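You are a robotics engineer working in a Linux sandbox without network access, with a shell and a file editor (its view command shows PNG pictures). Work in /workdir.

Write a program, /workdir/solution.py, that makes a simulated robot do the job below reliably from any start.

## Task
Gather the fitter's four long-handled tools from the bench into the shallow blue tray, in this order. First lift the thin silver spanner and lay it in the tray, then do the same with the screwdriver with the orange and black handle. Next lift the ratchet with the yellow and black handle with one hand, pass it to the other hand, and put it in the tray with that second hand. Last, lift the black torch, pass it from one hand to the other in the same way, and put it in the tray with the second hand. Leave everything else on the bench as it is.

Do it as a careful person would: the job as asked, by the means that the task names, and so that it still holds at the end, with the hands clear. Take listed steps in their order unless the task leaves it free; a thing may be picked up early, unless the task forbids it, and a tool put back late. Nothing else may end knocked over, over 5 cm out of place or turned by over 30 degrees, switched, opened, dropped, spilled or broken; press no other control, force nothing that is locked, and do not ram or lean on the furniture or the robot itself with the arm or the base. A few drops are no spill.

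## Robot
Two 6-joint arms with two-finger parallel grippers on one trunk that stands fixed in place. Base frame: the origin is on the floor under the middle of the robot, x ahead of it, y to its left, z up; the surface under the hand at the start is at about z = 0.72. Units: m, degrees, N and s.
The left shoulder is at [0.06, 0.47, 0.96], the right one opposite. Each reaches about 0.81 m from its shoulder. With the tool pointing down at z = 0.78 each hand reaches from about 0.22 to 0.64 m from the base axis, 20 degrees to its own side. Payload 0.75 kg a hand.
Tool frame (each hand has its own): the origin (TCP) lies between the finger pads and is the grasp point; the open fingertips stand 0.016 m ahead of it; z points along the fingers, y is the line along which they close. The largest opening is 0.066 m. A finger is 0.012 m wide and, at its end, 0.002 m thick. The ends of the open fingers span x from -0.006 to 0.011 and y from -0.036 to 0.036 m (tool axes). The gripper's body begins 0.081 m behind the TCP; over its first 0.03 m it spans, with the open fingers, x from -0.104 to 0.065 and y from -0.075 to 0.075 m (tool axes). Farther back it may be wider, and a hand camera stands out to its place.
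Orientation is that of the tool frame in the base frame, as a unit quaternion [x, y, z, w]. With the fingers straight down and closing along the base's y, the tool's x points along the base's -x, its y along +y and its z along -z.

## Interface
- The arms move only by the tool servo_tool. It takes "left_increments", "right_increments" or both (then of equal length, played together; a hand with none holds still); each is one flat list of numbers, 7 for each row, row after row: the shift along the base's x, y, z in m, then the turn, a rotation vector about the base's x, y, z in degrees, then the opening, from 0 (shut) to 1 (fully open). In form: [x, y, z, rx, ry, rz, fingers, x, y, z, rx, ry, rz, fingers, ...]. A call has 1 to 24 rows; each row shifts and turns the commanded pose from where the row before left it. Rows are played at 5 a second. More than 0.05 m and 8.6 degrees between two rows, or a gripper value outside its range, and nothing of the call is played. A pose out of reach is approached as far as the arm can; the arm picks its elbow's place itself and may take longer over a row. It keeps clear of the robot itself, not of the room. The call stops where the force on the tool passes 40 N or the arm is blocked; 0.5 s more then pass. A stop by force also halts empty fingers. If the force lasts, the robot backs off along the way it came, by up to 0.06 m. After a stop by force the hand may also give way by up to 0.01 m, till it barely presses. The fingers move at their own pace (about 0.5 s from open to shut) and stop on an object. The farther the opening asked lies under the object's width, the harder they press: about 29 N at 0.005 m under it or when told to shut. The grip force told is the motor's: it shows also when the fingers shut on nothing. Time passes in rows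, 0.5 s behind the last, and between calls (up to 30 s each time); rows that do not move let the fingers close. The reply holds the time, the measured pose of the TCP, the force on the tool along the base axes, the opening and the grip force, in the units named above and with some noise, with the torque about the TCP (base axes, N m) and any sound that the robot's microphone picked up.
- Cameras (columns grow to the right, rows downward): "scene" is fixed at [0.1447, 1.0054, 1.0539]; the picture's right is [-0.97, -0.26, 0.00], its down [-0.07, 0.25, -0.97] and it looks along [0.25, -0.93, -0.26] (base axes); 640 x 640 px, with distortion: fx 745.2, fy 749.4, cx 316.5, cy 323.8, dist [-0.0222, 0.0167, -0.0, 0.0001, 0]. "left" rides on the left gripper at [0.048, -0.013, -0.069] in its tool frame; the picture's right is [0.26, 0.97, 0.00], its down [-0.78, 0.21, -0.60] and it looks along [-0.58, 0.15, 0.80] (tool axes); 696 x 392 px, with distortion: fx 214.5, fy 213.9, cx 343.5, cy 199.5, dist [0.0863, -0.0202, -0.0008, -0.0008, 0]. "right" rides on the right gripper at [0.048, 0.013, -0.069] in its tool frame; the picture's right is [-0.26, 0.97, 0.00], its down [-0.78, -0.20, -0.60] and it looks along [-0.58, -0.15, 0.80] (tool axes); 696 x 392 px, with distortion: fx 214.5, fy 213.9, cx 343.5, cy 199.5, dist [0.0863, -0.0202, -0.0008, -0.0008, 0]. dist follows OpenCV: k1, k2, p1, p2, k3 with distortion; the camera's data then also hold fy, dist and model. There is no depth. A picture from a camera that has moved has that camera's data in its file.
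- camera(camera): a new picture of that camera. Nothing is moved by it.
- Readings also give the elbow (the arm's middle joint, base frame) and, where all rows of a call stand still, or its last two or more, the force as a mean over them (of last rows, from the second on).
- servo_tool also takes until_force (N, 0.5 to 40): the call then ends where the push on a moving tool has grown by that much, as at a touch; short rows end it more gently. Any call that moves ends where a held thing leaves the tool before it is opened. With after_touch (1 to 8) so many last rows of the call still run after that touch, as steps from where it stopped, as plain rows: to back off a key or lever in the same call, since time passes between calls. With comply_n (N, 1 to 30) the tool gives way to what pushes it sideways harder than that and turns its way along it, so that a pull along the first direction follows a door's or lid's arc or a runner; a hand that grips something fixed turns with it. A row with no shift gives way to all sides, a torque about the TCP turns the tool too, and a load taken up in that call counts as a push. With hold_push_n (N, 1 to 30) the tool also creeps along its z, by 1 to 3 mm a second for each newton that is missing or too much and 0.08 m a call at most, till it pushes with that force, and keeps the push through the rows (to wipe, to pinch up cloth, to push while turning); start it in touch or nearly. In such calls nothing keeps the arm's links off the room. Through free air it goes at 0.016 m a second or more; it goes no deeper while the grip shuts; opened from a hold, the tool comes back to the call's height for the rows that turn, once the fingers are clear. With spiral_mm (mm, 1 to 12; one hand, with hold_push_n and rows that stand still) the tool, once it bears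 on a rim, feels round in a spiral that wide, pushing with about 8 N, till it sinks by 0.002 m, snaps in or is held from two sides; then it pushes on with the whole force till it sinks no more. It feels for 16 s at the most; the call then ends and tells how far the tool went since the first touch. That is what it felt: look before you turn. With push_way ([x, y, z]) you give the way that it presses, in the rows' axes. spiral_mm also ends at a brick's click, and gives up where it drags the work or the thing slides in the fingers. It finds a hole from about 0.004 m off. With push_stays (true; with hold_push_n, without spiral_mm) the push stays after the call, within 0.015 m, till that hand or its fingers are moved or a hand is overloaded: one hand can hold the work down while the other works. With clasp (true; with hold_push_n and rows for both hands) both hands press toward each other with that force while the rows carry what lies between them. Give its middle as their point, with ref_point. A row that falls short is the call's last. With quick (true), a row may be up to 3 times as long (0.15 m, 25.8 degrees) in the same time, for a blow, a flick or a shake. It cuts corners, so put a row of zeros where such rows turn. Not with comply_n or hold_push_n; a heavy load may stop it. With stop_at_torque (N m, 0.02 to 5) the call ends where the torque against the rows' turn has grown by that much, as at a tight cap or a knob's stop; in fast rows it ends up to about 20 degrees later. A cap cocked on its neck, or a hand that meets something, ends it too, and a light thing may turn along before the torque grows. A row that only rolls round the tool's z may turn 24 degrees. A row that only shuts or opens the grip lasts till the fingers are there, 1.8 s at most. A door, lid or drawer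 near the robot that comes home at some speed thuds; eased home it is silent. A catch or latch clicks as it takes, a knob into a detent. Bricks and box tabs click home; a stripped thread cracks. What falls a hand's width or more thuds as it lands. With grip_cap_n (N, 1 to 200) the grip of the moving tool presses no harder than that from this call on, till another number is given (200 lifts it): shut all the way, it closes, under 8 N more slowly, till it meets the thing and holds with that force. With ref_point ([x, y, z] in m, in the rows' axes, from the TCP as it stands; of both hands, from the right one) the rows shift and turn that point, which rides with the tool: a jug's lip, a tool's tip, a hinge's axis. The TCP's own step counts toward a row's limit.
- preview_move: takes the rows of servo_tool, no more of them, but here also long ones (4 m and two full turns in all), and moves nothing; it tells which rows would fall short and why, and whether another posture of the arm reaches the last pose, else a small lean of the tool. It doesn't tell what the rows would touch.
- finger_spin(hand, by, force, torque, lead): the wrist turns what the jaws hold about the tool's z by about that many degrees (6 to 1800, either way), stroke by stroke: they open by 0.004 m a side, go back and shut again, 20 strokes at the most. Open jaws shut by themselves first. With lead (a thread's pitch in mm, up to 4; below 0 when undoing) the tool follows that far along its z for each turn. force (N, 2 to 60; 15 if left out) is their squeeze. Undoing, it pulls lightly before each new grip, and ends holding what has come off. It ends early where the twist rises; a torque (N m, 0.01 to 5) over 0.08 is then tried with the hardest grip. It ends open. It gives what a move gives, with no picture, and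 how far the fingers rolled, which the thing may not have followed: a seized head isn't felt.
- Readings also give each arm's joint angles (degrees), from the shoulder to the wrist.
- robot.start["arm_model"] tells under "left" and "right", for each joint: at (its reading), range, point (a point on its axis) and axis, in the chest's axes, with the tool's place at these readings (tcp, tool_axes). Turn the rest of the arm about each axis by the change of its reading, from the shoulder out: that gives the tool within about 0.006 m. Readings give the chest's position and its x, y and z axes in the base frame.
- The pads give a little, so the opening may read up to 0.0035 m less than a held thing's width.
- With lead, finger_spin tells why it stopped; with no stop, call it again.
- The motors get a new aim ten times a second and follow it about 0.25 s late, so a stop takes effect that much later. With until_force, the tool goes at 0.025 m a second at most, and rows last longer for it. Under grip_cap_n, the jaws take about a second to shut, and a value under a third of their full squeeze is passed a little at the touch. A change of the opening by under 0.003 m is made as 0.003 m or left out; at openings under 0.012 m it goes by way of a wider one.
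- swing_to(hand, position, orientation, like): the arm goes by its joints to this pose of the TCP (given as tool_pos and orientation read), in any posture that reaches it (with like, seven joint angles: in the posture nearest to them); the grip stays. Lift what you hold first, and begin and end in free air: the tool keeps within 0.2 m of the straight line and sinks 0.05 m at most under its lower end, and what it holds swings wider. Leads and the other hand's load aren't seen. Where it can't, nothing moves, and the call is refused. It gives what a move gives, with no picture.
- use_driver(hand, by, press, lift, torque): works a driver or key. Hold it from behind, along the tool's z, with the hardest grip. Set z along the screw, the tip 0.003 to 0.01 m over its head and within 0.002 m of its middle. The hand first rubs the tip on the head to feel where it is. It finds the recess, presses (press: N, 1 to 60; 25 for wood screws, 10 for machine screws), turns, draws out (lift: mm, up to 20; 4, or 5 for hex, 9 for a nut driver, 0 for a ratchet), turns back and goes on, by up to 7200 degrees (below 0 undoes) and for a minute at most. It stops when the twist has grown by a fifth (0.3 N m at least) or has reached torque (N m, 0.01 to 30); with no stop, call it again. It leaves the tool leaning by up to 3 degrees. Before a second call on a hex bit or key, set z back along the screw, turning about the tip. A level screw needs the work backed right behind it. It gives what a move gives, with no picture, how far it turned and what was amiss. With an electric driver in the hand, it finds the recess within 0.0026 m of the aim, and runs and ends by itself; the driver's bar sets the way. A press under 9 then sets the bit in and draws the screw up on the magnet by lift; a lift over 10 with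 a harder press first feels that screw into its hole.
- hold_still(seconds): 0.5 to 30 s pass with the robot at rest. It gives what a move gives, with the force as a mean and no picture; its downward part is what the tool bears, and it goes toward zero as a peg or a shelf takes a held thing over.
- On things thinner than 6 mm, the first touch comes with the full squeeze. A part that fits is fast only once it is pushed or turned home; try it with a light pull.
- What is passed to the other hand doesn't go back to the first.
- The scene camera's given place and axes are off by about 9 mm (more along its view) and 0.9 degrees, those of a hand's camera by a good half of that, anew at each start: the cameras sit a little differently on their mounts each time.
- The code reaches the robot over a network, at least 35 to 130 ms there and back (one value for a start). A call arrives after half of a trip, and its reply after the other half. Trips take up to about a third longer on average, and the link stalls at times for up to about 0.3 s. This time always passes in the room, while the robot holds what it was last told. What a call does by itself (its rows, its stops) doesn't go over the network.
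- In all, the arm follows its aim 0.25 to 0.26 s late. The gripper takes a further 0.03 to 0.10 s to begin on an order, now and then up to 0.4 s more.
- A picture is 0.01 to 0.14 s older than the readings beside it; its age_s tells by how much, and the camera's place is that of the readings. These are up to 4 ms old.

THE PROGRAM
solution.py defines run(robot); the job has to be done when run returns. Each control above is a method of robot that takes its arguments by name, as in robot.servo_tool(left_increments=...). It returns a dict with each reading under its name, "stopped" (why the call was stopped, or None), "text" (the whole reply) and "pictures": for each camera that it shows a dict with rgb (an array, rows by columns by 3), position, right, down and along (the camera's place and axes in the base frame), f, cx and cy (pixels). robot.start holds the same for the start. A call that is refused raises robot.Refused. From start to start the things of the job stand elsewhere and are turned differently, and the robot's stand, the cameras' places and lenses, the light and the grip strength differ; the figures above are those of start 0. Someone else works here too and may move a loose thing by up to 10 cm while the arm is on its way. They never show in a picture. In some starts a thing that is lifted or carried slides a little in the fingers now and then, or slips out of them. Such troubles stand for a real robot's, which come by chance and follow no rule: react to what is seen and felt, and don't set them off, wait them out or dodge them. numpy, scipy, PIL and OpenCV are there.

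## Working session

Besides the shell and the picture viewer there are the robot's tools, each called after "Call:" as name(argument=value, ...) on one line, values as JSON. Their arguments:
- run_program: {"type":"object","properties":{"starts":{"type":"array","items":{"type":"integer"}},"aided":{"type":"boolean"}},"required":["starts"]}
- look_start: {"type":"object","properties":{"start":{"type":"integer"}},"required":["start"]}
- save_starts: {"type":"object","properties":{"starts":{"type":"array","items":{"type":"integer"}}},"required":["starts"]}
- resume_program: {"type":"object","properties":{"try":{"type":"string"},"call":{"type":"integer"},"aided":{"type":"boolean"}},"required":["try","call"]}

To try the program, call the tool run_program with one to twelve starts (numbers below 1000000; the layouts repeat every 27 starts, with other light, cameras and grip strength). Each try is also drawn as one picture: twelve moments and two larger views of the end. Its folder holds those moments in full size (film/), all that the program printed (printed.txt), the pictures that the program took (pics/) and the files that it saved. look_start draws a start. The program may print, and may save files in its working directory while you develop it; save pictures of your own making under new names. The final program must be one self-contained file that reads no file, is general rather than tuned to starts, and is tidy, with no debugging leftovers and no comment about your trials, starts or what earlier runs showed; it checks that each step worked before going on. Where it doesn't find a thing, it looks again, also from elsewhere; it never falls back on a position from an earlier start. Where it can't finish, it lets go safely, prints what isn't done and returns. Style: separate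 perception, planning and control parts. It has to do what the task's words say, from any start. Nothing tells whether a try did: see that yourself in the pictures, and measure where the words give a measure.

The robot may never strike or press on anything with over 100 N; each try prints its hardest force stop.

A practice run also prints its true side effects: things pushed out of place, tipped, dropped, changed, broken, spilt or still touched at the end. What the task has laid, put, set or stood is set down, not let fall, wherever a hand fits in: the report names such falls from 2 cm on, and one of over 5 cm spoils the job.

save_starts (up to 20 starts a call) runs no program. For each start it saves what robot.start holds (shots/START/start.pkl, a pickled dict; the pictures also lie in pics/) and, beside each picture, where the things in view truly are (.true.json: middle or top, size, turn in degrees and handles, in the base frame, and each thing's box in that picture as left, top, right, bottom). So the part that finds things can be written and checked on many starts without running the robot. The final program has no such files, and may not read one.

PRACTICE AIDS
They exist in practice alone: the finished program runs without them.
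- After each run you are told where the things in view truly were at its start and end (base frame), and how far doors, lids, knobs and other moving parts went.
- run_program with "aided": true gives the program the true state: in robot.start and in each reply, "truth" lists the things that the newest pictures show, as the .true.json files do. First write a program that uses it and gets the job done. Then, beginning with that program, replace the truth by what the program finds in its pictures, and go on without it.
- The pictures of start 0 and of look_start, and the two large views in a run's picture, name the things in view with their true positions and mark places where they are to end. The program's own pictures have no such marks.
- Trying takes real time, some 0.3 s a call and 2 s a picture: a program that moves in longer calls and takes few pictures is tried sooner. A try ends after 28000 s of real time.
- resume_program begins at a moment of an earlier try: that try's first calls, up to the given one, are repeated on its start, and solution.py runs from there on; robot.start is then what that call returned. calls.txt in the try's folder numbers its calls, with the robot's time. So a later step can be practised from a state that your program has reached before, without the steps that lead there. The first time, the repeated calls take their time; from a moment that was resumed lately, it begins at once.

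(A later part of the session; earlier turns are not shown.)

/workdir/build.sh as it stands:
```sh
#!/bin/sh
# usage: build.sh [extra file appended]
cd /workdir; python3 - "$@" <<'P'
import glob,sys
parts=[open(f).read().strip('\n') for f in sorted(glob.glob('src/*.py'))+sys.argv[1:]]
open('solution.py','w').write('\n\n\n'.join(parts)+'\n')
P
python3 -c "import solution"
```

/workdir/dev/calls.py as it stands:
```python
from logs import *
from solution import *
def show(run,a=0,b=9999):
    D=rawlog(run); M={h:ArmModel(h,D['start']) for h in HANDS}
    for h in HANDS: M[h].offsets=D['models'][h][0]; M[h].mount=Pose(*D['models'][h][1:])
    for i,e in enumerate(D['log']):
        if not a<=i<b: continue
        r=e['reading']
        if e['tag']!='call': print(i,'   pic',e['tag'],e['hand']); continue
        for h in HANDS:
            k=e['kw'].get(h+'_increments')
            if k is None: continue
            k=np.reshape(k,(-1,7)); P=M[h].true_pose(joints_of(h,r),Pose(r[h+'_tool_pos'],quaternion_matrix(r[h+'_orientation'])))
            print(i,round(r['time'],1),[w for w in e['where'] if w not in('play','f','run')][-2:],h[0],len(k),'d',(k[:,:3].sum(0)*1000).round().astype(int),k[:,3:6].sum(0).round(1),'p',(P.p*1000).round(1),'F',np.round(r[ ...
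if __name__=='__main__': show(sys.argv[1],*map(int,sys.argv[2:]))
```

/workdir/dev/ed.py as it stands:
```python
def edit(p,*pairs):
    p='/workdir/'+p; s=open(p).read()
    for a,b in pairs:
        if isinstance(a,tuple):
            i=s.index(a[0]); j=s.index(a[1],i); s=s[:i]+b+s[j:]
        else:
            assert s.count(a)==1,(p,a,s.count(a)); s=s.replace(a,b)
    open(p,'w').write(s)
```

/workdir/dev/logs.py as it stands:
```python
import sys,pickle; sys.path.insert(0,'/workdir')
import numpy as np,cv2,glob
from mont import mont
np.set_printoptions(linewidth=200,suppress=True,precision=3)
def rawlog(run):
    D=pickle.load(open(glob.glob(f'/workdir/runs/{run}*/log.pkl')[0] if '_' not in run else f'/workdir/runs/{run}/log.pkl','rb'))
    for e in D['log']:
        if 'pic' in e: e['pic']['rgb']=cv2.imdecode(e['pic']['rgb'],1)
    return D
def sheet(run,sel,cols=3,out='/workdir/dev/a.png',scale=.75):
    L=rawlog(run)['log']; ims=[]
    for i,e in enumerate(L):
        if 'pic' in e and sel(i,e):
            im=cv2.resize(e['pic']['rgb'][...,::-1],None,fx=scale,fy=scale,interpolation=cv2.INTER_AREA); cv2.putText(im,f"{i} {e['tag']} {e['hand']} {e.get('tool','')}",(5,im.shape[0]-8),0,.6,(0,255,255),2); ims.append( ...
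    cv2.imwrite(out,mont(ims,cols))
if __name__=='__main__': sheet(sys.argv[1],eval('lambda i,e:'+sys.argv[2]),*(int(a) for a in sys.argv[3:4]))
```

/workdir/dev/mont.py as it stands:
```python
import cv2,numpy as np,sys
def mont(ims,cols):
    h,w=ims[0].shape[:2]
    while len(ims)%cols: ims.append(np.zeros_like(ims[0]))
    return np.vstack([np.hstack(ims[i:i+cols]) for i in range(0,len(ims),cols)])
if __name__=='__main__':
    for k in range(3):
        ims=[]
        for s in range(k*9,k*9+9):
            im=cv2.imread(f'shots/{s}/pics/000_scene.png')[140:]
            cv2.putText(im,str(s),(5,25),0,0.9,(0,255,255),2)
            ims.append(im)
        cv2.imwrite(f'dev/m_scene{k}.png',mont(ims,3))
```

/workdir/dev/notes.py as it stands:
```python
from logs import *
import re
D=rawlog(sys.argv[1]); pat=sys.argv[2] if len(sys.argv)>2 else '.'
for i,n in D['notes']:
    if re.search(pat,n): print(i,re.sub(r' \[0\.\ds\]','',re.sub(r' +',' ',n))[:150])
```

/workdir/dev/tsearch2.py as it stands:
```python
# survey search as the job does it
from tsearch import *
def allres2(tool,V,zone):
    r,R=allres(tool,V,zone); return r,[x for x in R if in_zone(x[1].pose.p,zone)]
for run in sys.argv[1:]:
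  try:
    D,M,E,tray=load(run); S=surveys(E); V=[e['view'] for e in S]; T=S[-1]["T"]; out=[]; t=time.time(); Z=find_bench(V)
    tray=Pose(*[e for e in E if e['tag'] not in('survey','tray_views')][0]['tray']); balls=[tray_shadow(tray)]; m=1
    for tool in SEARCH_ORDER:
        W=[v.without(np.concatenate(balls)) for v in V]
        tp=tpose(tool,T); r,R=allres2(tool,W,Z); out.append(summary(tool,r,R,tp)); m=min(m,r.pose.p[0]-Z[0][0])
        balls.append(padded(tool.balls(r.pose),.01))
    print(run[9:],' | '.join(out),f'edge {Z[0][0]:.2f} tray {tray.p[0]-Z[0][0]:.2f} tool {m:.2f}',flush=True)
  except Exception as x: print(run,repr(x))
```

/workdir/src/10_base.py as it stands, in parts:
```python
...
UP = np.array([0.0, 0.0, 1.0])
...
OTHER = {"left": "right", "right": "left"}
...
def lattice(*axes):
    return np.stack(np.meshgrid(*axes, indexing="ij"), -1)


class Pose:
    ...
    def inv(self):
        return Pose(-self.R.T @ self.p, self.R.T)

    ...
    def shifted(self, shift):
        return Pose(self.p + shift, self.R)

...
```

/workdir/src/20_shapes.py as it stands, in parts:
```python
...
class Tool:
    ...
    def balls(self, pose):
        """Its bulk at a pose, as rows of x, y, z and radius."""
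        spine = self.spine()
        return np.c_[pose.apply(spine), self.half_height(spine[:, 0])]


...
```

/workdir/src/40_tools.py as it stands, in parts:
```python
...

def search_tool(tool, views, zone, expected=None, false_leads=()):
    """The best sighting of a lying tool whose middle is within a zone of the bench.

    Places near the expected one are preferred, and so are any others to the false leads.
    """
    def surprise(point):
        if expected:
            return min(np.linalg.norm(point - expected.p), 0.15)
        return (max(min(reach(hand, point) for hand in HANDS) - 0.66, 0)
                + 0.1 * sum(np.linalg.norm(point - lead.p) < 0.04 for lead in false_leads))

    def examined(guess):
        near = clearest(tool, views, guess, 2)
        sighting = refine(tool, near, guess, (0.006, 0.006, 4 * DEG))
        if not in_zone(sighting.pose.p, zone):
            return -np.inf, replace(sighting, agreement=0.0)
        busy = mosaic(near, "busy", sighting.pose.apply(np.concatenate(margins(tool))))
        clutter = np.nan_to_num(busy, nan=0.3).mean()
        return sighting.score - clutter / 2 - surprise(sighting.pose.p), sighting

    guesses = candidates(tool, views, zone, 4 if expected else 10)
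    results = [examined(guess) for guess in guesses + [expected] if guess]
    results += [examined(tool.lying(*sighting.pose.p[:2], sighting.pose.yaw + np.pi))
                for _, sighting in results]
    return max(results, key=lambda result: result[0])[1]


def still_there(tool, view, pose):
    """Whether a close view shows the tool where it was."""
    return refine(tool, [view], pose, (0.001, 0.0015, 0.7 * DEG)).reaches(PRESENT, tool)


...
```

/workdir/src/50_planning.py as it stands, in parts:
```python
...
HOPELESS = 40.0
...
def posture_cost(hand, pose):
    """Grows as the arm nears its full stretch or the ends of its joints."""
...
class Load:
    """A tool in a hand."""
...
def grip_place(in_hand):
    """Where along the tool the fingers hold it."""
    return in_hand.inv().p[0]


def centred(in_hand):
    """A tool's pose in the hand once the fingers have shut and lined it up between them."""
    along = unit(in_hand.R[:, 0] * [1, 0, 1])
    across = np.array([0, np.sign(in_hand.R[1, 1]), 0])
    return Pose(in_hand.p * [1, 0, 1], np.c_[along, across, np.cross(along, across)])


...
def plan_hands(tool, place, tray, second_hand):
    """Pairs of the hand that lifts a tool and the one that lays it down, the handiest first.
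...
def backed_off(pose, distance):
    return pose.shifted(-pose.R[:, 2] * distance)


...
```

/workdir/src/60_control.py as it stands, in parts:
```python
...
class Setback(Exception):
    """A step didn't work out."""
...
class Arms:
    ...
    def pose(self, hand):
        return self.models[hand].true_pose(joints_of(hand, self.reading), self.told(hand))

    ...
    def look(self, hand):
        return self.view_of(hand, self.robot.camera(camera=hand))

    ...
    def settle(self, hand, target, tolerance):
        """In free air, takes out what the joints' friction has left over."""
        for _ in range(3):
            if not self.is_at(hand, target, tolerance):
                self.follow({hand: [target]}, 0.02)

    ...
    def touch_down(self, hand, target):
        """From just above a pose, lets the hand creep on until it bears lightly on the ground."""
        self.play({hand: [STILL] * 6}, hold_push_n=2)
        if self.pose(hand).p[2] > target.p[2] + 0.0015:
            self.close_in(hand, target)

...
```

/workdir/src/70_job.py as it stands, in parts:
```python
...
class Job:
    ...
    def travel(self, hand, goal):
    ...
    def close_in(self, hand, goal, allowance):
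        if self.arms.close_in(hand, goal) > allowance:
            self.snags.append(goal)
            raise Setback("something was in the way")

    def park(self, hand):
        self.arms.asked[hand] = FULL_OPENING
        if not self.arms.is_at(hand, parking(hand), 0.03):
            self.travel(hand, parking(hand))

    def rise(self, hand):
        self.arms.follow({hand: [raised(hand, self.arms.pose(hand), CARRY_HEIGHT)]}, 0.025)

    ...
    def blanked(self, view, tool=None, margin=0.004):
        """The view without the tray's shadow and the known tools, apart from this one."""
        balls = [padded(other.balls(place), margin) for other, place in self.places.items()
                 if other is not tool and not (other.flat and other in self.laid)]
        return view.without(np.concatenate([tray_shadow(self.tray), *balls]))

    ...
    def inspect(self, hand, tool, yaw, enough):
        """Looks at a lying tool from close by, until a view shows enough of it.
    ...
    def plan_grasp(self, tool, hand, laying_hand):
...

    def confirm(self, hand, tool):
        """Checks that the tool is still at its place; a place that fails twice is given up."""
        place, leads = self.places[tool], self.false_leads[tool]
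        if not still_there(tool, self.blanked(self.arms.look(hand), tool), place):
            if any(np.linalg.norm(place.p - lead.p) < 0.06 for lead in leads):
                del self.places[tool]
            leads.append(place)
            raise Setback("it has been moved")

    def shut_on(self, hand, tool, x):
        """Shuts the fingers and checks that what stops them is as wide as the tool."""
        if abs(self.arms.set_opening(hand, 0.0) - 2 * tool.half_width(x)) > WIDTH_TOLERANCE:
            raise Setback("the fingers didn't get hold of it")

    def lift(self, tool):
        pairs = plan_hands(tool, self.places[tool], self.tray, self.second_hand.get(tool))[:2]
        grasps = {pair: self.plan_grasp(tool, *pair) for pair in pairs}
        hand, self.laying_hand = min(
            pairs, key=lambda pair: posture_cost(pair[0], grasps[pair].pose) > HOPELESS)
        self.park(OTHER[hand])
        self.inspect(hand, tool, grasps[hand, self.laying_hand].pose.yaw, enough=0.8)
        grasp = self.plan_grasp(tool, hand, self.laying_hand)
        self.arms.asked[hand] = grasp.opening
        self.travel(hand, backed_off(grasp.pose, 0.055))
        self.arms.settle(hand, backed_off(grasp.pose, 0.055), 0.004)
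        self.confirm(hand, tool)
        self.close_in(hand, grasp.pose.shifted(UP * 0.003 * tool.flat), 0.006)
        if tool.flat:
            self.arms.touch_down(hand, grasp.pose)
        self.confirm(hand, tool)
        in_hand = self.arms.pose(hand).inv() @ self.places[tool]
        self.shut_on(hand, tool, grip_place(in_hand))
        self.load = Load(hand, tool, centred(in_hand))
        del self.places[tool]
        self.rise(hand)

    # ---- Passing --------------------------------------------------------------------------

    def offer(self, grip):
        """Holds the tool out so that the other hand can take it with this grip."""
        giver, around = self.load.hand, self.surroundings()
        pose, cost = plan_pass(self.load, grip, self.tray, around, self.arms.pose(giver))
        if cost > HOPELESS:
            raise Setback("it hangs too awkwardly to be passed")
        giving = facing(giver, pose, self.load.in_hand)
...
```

View /workdir/dev/a.png

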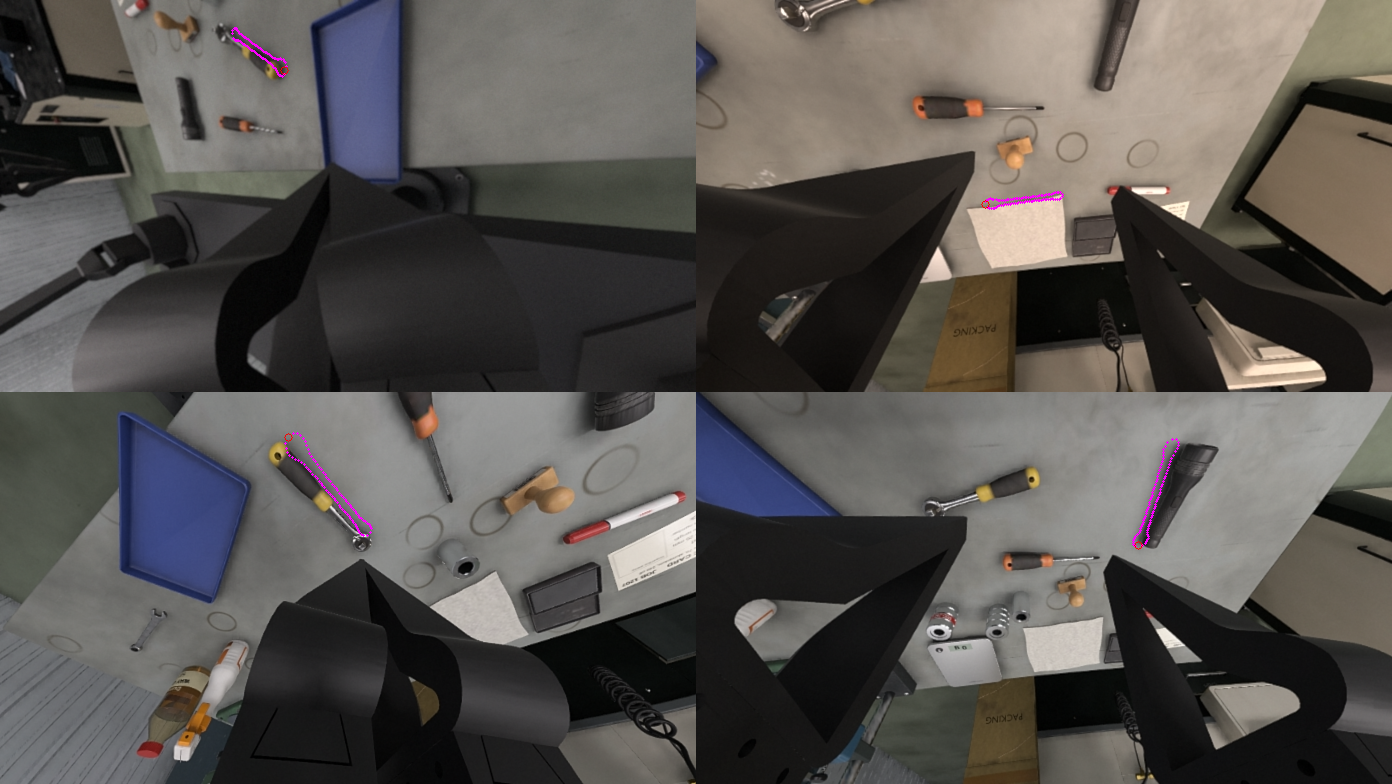

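```bash
cd /workdir/dev; python - <<'E'
from ed import edit
edit('src/40_tools.py',
('''0.1 * sum(np.linalg.norm(point - lead.p) < 0.04 for lead in false_leads))''','''0.12 * is_near_any(point, false_leads))'''),
('''def search_tool(''','''def is_near_any(point, places):
    return any(np.linalg.norm(point - place.p) < 0.05 for place in places)


def search_tool('''))
edit('src/70_job.py',
(('''    def confirm(self, hand, tool):''','''    def shut_on'''),'''    def confirm(self, hand, tool):
        if not still_there(tool, self.blanked(self.arms.look(hand), tool), self.places[tool]):
            raise Setback("it has been moved")

    def doubt(self, tool):
        """Notes that a tool couldn't be had at its place; the second time, the place is dropped."""
        place = self.places[tool]
        if is_near_any(place.p, self.false_leads[tool]):
            del self.places[tool]
        self.false_leads[tool].append(place)

'''),
(('''    def lift(self, tool):''','''    # ---- Passing'''),'''    def take(self, hand, tool):
        grasp = self.plan_grasp(tool, hand, self.laying_hand)
        self.arms.asked[hand] = grasp.opening
        self.travel(hand, backed_off(grasp.pose, 0.055))
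        self.arms.settle(hand, backed_off(grasp.pose, 0.055), 0.004)
        self.confirm(hand, tool)
        self.close_in(hand, grasp.pose.shifted(UP * 0.003 * tool.flat), 0.006)
        if tool.flat:
            self.arms.touch_down(hand, grasp.pose)
        self.confirm(hand, tool)
        in_hand = self.arms.pose(hand).inv() @ self.places[tool]
        self.shut_on(hand, tool, grip_place(in_hand))
        self.load = Load(hand, tool, centred(in_hand))
        del self.places[tool]

    def lift(self, tool):
        pairs = plan_hands(tool, self.places[tool], self.tray, self.second_hand.get(tool))[:2]
        grasps = {pair: self.plan_grasp(tool, *pair) for pair in pairs}
        hand, self.laying_hand = min(
            pairs, key=lambda pair: posture_cost(pair[0], grasps[pair].pose) > HOPELESS)
        self.park(OTHER[hand])
        self.inspect(hand, tool, grasps[hand, self.laying_hand].pose.yaw, enough=0.8)
        try:
            self.take(hand, tool)
        except Setback:
            self.doubt(tool)
            raise
        self.rise(hand)

'''))
E
cd ..; cat src/20_shapes.py | sed -n 1,30p; sed -n 112,170p src/20_shapes.py; cat src/60_control.py
```

```text
# ======================================================================================
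# Known shapes
# ======================================================================================

BENCH = 0.72
WORK_ZONE = ((0.14, 0.72), (-0.68, 0.82))
MID_ZONE = ((0.28, 0.66), (-0.5, 0.66))
TRAY_HALF = np.array([0.13, 0.075])
TRAY_RIM, TRAY_FLOOR, TRAY_WALL, TRAY_CORNER = 0.022, 0.002, 0.003, 0.008
LOW_POST, TALL_POST = 0.08, 0.22
FULL_OPENING = 0.066
FINGERTIP = 0.016
HAND_BOXES = np.array([[[-0.028, -0.075, -0.125], [0.028, 0.075, -0.081]],
                       [[-0.104, -0.03, -0.135], [0.0, 0.03, -0.081]],
                       [[0.0, -0.03, -0.11], [0.065, 0.03, -0.062]],
                       [[-0.045, -0.045, -0.26], [0.045, 0.045, -0.11]]])
HAND_CORNERS = np.concatenate([lattice(*box.T).reshape(-1, 3) for box in HAND_BOXES])
HAND_BODY = np.array([[0, -0.05, -0.105, 0.035], [0, 0.05, -0.105, 0.035], [0, 0, -0.11, 0.045],
                      [0.04, 0, -0.087, 0.034], [-0.075, 0, -0.108, 0.037], [0, 0, -0.16, 0.05],
                      [0, 0, -0.21, 0.05]])
NO_BALLS = np.zeros((0, 4))
STAND_FRONT, STAND_HEIGHTS = 0.18, (0.765, 0.83)
TRUNK = np.concatenate(
    [lattice([x], np.arange(-0.6, 0.61, 0.03), [z], [radius]).reshape(-1, 4)
     for x, z, radius in ((0.145, 0.74, 0.05), (0.145, 0.79, 0.05), (0.165, 0.83, 0.03),
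                          (0.08, 0.8, 0.05))]
    + [lattice([0.06], [-0.47, 0.47], [0.86, 0.94, 1.02], [0.095]).reshape(-1, 4)])


@dataclass(frozen=True)
TOOLS = (SPANNER, SCREWDRIVER, RATCHET, TORCH)


def finger_planes(opening, side, margin):
    """Normals and offsets of the half-spaces that enclose one finger, in the hand's frame."""
    inner = opening / 2
    planes = np.array([
        (0, -side, 0, -inner), (0, side, 0, inner + 0.03), (0, 0, 1, FINGERTIP),
        (0, 0, -1, 0.09), (1, 0, 0, 0.033), (-1, 0, 0, 0.029),
        (1, 0, 0.42, 0.0075 + 0.42 * FINGERTIP), (-1, 0, 0.42, 0.003 + 0.42 * FINGERTIP),
        (0, side, 0.45, inner + 0.002 + 0.45 * FINGERTIP)])
    return planes[:, :3], planes[:, 3] + margin


def hand_balls(pose, opening):
    """A hand's bulk, as rows of x, y, z and radius."""
    back = np.arange(0.005, 0.09, 0.006)
    radius = np.minimum(0.0048 + 0.39 * back, 0.03)
    fingers = [np.c_[0.002 + 0 * back, side * opening / 2 + 0 * back, FINGERTIP - back, radius]
               for side in (-1, 1)]
    balls = np.r_[fingers[0], fingers[1], HAND_BODY]
    return np.c_[pose.apply(balls[:, :3]), balls[:, 3]]


def padded(balls, margin):
    return balls + [0, 0, 0, margin]


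def fingertip_edges(opening, side):
    """The three outline edges of a fingertip that its hand's camera sees, as rows of points."""
    inner = side * (opening / 2 + 0.0005)
    back = np.linspace(0.002, 0.016, 8)[:, None]
    near, far = np.array([0.0078, inner, FINGERTIP]), np.array([-0.003, inner, FINGERTIP])
    return (near + [0, side * 0.001, 0] + back * [0.21, side * 0.44, -1],
            near + (far - near) * np.linspace(0.2, 0.8, 8)[:, None],
            far + back * [-0.19, 0, -1])


def tray_distance(points, inset=0.0):
    """Signed distance of points (in the tray's frame) from its outline; inside is negative."""
    beyond = np.abs(points[..., :2]) - (TRAY_HALF - inset - TRAY_CORNER)
    return (np.linalg.norm(np.maximum(beyond, 0), axis=-1) + np.minimum(beyond.max(-1), 0)
            - TRAY_CORNER)


def round_tray(tray, outset, height, radius):
    """Balls along the tray's outline, moved outwards by outset."""
    x, y = TRAY_HALF + outset
    ring = np.r_[lattice(np.linspace(-x, x, 27), [-y, y], [height]).reshape(-1, 3),
                 lattice([-x, x], np.linspace(-y, y, 16), [height]).reshape(-1, 3)]
    return np.c_[tray.apply(ring), np.full(len(ring), radius)]


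def tray_rim(tray):
    return round_tray(tray, -TRAY_WALL / 2, TRAY_RIM - 0.003, 0.003)


def tray_shadow(tray):
    return round_tray(tray, 0.006, 0.0, 0.009)
# ======================================================================================
# Control
# ======================================================================================

ROWS_PER_CALL = 24
ROW_SHIFT, ROW_TURN = 0.049, 8.5 * DEG
TAKE_UP = 0.25 * DEG
TOUCH_FORCE = 25
STILL = np.zeros(6)


class Setback(Exception):
    """A step didn't work out."""


class Stopped(Setback):
    """A move ended early."""


def aim_for(hand, pose, drag):
    """The command that brings the soft arm to a pose, against its weight and its friction.

    drag tells, from -1 to 1, which way the waist, the shoulder and the elbow have last moved.
    """
    joints = inverse(hand, pose)
    lever = (pose.p - SHOULDER[hand]) @ rot_z(joints[0])[:, 0]
    beyond_elbow = lever - UPPER_ARM * np.sin(joints[1] + ELBOW_CRANK)
    sag = np.array([0, 3.5 * beyond_elbow - 4.1 * lever, -1.6 * beyond_elbow])
    friction = np.array([0.15, 0.3 + 1.7 * abs(lever), 0.2 + 0.85 * abs(beyond_elbow)])
    lead = np.r_[sag + friction * drag, 0, 0, 0] * DEG
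    return forward(hand, joints + lead) @ forward(hand, joints).inv() @ pose


def divided(start, end, shift, turn):
    """Equal steps from one pose to another, none longer than this shift and this turn."""
    distance, angle = start.gap(end)
    count = int(max(distance / shift, angle / turn)) + 1
    return [start.step_to(end) / count] * count


class Arms:
    """The two arms, driven to true poses, with their grippers and cameras."""

    def __init__(self, robot):
        self.robot, self.reading = robot, robot.start
        self.models = {hand: ArmModel(hand, robot.start) for hand in HANDS}
        self.asked = {hand: self.opening(hand) for hand in HANDS}
        self.drag = {hand: np.zeros(3) for hand in HANDS}

    def opening(self, hand):
        return self.reading[hand + "_opening"]

    def grips_something(self, hand):
        return self.asked[hand] == 0 and self.opening(hand) > 0.005

    def told(self, hand):
        return Pose(self.reading[hand + "_tool_pos"],
                    quaternion_matrix(self.reading[hand + "_orientation"]))

    def pose(self, hand):
        return self.models[hand].true_pose(joints_of(hand, self.reading), self.told(hand))

    def bulk(self, hand):
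        """The hand and the forearm, as balls."""
        pose = self.pose(hand)
        forearm = np.linspace(pose.apply([0, 0, -WRIST_TO_TCP]), self.reading[hand + "_elbow"], 9)
        return np.r_[hand_balls(pose, self.opening(hand)), np.c_[forearm, np.full(9, 0.04)]]

    def view_of(self, hand, reply):
        return View(reply["pictures"][hand], self.models[hand], joints_of(hand, self.reading),
                    self.opening(hand))

    def look(self, hand):
        return self.view_of(hand, self.robot.camera(camera=hand))

    def play(self, steps, **options):
        """Plays {hand: steps}; a step is a shift and a rotation vector."""
        count = max(map(len, steps.values()))
        rows = {}
        for hand, own in steps.items():
            rows[hand] = np.zeros((count, 7))
            rows[hand][:len(own), :6] = np.array(own) / [1, 1, 1, DEG, DEG, DEG]
            rows[hand][:, 6] = np.clip(self.asked[hand] / FULL_OPENING, 0, 1)
        for first in range(0, count, ROWS_PER_CALL):
            try:
                self.reading = self.robot.servo_tool(**options, **{
                    hand + "_increments": own[first:first + ROWS_PER_CALL].ravel().tolist()
                    for hand, own in rows.items()})
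            except self.robot.Refused as refusal:
                raise Setback(f"a move was refused ({refusal})") from refusal
            if self.reading["stopped"]:
                raise Stopped(self.reading["stopped"].split(";")[0])

    def steps(self, hand, path, stride):
        """The steps along a path; where a joint turns back, its friction is taken up first."""
        pose, drag = self.told(hand), self.drag[hand]
        aims = [aim_for(hand, pose, drag)]
        for corner in map(self.models[hand].told_pose, path):
            for step in divided(pose, corner, stride, 0.9 * ROW_TURN):
                before, pose = pose, pose.nudged(step)
                turned = (inverse(hand, pose) - inverse(hand, before))[:3]
                drag = np.clip(drag + turned / TAKE_UP, -1, 1)
                taken_up = aim_for(hand, before, drag)
                if taken_up.gap(aims[-1])[0] > 0.004:
                    aims.append(taken_up)
                aims.append(aim_for(hand, pose, drag))
        self.drag[hand] = drag
        return [step for start, end in zip(aims, aims[1:])
                for step in divided(start, end, ROW_SHIFT, ROW_TURN)]

    def stopped_by_friction(self, hand):
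        """Whether a stop on force came from friction, which reads high along a straight arm."""
        line = arm_line(hand, self.pose(hand))
        along = np.dot(self.reading[hand + "_force"], unit(line))
        across = np.linalg.norm(self.reading[hand + "_force"] - along * unit(line))
        return "force" in self.reading["stopped"] and np.linalg.norm(line) > 0.53 and across < 16

    def way_left(self, hand, path):
        passed = np.argmin([np.dot(self.pose(hand).gap(pose), [1, 0.12]) for pose in path])
        return path[passed + 1:] or path[-1:]

    def follow(self, paths, stride=0.043, tries=4):
        """Moves along {hand: poses} through free air and comes to rest."""
        try:
            self.play({hand: self.steps(hand, path, stride) + [STILL]
                       for hand, path in paths.items()})
        except Stopped:
            if tries == 1 or not any(map(self.stopped_by_friction, paths)):
                raise
            self.follow({hand: self.way_left(hand, path) for hand, path in paths.items()},
                        0.7 * stride, tries - 1)

    def is_at(self, hand, target, tolerance):
        distance, angle = self.pose(hand).gap(target)
        return distance < tolerance and angle < tolerance / 0.12

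    def settle(self, hand, target, tolerance):
        """In free air, takes out what the joints' friction has left over."""
        for _ in range(3):
            if not self.is_at(hand, target, tolerance):
                self.follow({hand: [target]}, 0.02)

    def close_in(self, hand, target):
        """Goes straight to a pose, gently over the last stretch, and ends at a touch.

        Returns by how much it fell short.
        """
        way_in = unit(target.p - self.pose(hand).p)

        def to_go():
            return (target.p - self.pose(hand).p) @ way_in

        self.follow({hand: [target.shifted(-way_in * min(to_go(), 0.014))]}, 0.02)
        for _ in range(3):
            before = to_go()
            try:
                self.play({hand: self.steps(hand, [target], 0.006)}, until_force=TOUCH_FORCE)
            except Stopped:
                if before - to_go() < 0.002:
                    break
                continue
            if self.is_at(hand, target, 0.002) or to_go() > max(0.0015, 0.7 * before):
                break
        return to_go()

    def touch_down(self, hand, target):
        """From just above a pose, lets the hand creep on until it bears lightly on the ground."""
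        self.play({hand: [STILL] * 6}, hold_push_n=2)
        if self.pose(hand).p[2] > target.p[2] + 0.0015:
            self.close_in(hand, target)

    def set_opening(self, hand, opening):
        """Moves the fingers and returns where they came to rest."""
        self.asked[hand] = min(opening, FULL_OPENING)
        self.play({hand: [STILL] * 3})
        return self.opening(hand)
```

```bash
cd /workdir/dev; python notes.py 021_start73 | sed -n '/==== ratchet/,/>>>> The/p' | cut -c1-160 | head -40
```

```text
107 ==== ratchet
107 plan_grasp ratchet left>right cost 1.1 open 0.037 tilt 0
107 plan_grasp ratchet right>left cost 31.0 open 0.029 tilt 39
110 search_tool ratchet 1 0.64/1.00 at [0.49 0.103 0.732] -162
110 plan_grasp ratchet left>right cost 1.0 open 0.037 tilt 0
112 still_there ratchet True 0.63/0.91 at [0.49 0.103 0.732] -161
115 close_in left short 6.9 off [-1. 0. -7.]
115 >>>> The ratchet: something was in the way.
212 ==== ratchet
214 fit_tray ('[ 1. -0. 0.] 0.1', 1)
214 search_tool ratchet 1 0.58/0.88 at [ 0.369 -0.126 0.732] -106
214 lies_in ratchet True [ 8. 47. 14.] 1
218 >>>> All four lie in the tray.
```

```bash
cd /workdir/dev; python calls.py 021_start73 110 126 | cut -c1-220; python notes.py 021_start73 | sed -n '/>>>> The ratchet/,$p' | cut -c1-160 | head -14; python logs.py 021_start73 '109<=i<=126' 2
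```

```text
110 218.5 ['travel', 'follow'] l 3 d [ 41  14 -49] [-0.2  0.4  0.9] p [469.8  95.7 795.1] F [-20  17   3] o 0.0367 q [-43  52  58   3  71 -63] 
111    pic confirm left
112 220.4 ['close_in', 'follow'] l 5 d [ -2   3 -47] [ 0.1  0.6 -0.6] p [471.   96.4 753.2] F [ 5 -6  5] o 0.0367 q [-42  56  59   2  66 -62] 
113 221.6 ['close_in', 'close_in'] l 3 d [  4  -4 -11] [-0.1 -0.6 -0.1] p [470.6  97.8 744. ] F [-2  3 -2] o 0.0367 q [-42  57  58   2  66 -62] stopped in row 3 (left hand): the force on the tool changed by as much as wa
114 222.6 ['close_in', 'close_in'] l 2 d [ 0 -2 -6] [-0.2 -0.4 -0.1] p [472.   96.7 744.9] F [-10   8   3] o 0.0367 q [-42  57  58   2  65 -62] 
115 224.7 ['withdraw', 'follow'] l 7 d [ 4 -3 84] [-1.6 -1.9  0.3] p [473.6  95.5 807.2] F [-4  4 -8] o 0.0367 q [-42  51  57   2  72 -62] 
116 225.9 ['rise', 'follow'] l 3 d [-1  2 38] [ 0.  -0.   0.2] p [474.1  94.9 846.2] F [-5  4 -9] o 0.0367 q [-42  49  55   2  77 -62] 
117 226.9 ['rise', 'follow'] r 2 d [0 0 0] [ 0. -0.  0.] p [ 270.8 -401.4  999.7] F [-2  0 -1] o 0.0659 q [ 18 -25 126   2  77   0] 
118 228.7 ['travel', 'follow'] l 4 d [-45 -10  -6] [ 1.1  1.3 -0.3] p [431.4  84.3 845.3] F [ 20 -20  -2] o 0.0659 q [-46  44  63   2  74 -66] 
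119    pic inspect left
120 235.0 ['travel', 'follow'] l 24 d [ 25   9 -48] [   3.6    4.3 -103.7] p [454.5  91.1 812.1] F [-19  17   2] o 0.0367 q [-44  49  60   2  72  40] 
121 239.0 ['travel', 'follow'] l 17 d [ 16   5 -22] [  2.    2.1 -75.6] p [469.4  95.8 790.7] F [-20  17   3] o 0.0367 q [-43  53  57   3  72 117] 
122    pic confirm left
123 240.7 ['close_in', 'follow'] l 4 d [ -3   3 -43] [-0.2  0.  -0.7] p [470.4  96.3 753.6] F [ 6 -6  4] o 0.0367 q [-43  56  59   2  66 118] 
124 242.2 ['close_in', 'close_in'] l 3 d [  4  -4 -11] [-0.4 -0.5 -0. ] p [469.   98.3 738.7] F [-4  4 -2] o 0.0367 q [-43  58  58   2  65 118] stopped in row 3 (left hand): the force on the tool changed by as much as wa
125 243.0 ['close_in', 'close_in'] l 1 d [ 2 -3 -1] [-0.5 -0.6  0.1] p [470.3  97.  739.1] F [-4  4  0] o 0.0367 q [-43  58  58   2  65 118] 
115 >>>> The ratchet: something was in the way.
118 plan_grasp ratchet left>right cost 2.0 open 0.037 tilt 8
118 plan_grasp ratchet right>left cost 30.9 open 0.029 tilt 39
120 search_tool ratchet 1 0.64/1.00 at [0.49 0.102 0.732] -162
120 plan_grasp ratchet left>right cost 1.6 open 0.037 tilt 0
123 still_there ratchet True 0.61/0.68 at [0.49 0.103 0.732] -161
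126 close_in left short 1.1 off [-0. -1. -1.]
127 still_there ratchet True 0.63/0.66 at [0.49 0.103 0.732] -162
128 set_opening left 0.000 -> 0.0156
129 plan_laying ratchet right cost 3.9 at [-0. 48. 14.] tilt 0
129 plan_pass [0.35493827 0. 0.88 ] 0 cost 1.6
133 fit_offered ratchet 0.58/0.74 at [ 0.354 -0.003 0.881] 1 d [ 0. -2. -0.] swing 2 x 0.020
133 plan_pass [0.35496492 0. 0.88 ] 0 cost 1.0
137 close_in right short 0.3 off [ 0. -0. -0.]
```

View /workdir/dev/a.png

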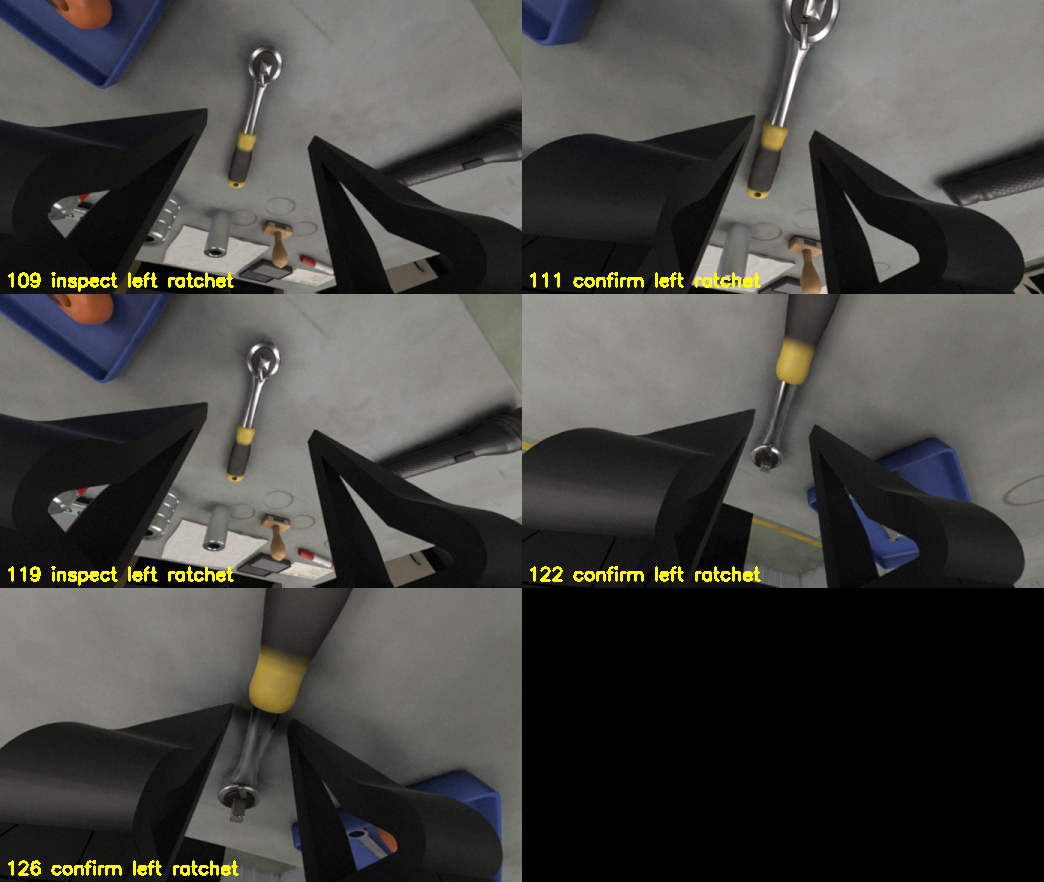

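```bash
cd /workdir/dev; python - <<'E'
from ed import edit
edit('src/20_shapes.py',
(('BENCH = 0.72','@dataclass(frozen=True)'),'''# A zone is a range of x and a range of y.  A ball is a row of x, y, z and radius.
NO_BALLS = np.zeros((0, 4))
BENCH = 0.72
WORK_ZONE = ((0.14, 0.72), (-0.68, 0.82))
MID_ZONE = ((0.28, 0.66), (-0.5, 0.66))
TRAY_HALF = np.array([0.13, 0.075])
TRAY_RIM, TRAY_FLOOR, TRAY_WALL, TRAY_CORNER = 0.022, 0.002, 0.003, 0.008
LOW_POST, TALL_POST = 0.08, 0.22    # heights of the small things and the bottles on the bench

# The gripper's body, camera and wrist in the hand's frame, as boxes and as balls.
FULL_OPENING = 0.066
FINGERTIP = 0.016
HAND_BOXES = np.array([[[-0.028, -0.075, -0.125], [0.028, 0.075, -0.081]],
                       [[-0.104, -0.03, -0.135], [0.0, 0.03, -0.081]],
                       [[0.0, -0.03, -0.11], [0.065, 0.03, -0.062]],
                       [[-0.045, -0.045, -0.26], [0.045, 0.045, -0.11]]])
HAND_CORNERS = np.concatenate([lattice(*box.T).reshape(-1, 3) for box in HAND_BOXES])
HAND_BODY = np.array([[0, -0.05, -0.105, 0.035], [0, 0.05, -0.105, 0.035], [0, 0, -0.11, 0.045],
                      [0.04, 0, -0.087, 0.034], [-0.075, 0, -0.108, 0.037], [0, 0, -0.16, 0.05],
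                      [0, 0, -0.21, 0.05]])

# The robot's own stand and shoulders.
STAND_FRONT, STAND_HEIGHTS = 0.18, (0.765, 0.83)
TRUNK = np.concatenate(
    [lattice([x], np.arange(-0.6, 0.61, 0.03), [z], [radius]).reshape(-1, 4)
     for x, z, radius in ((0.145, 0.74, 0.05), (0.145, 0.79, 0.05), (0.165, 0.83, 0.03),
                          (0.08, 0.8, 0.05))]
    + [lattice([0.06], [-0.47, 0.47], [0.86, 0.94, 1.02], [0.095]).reshape(-1, 4)])


'''),
('"""A hand\'s bulk, as rows of x, y, z and radius."""','"""A hand\'s bulk, fingers and all."""'))
E
cd ..; ./build.sh dev/spy.py; python -c "import solution"
```

```text
(no output)
```

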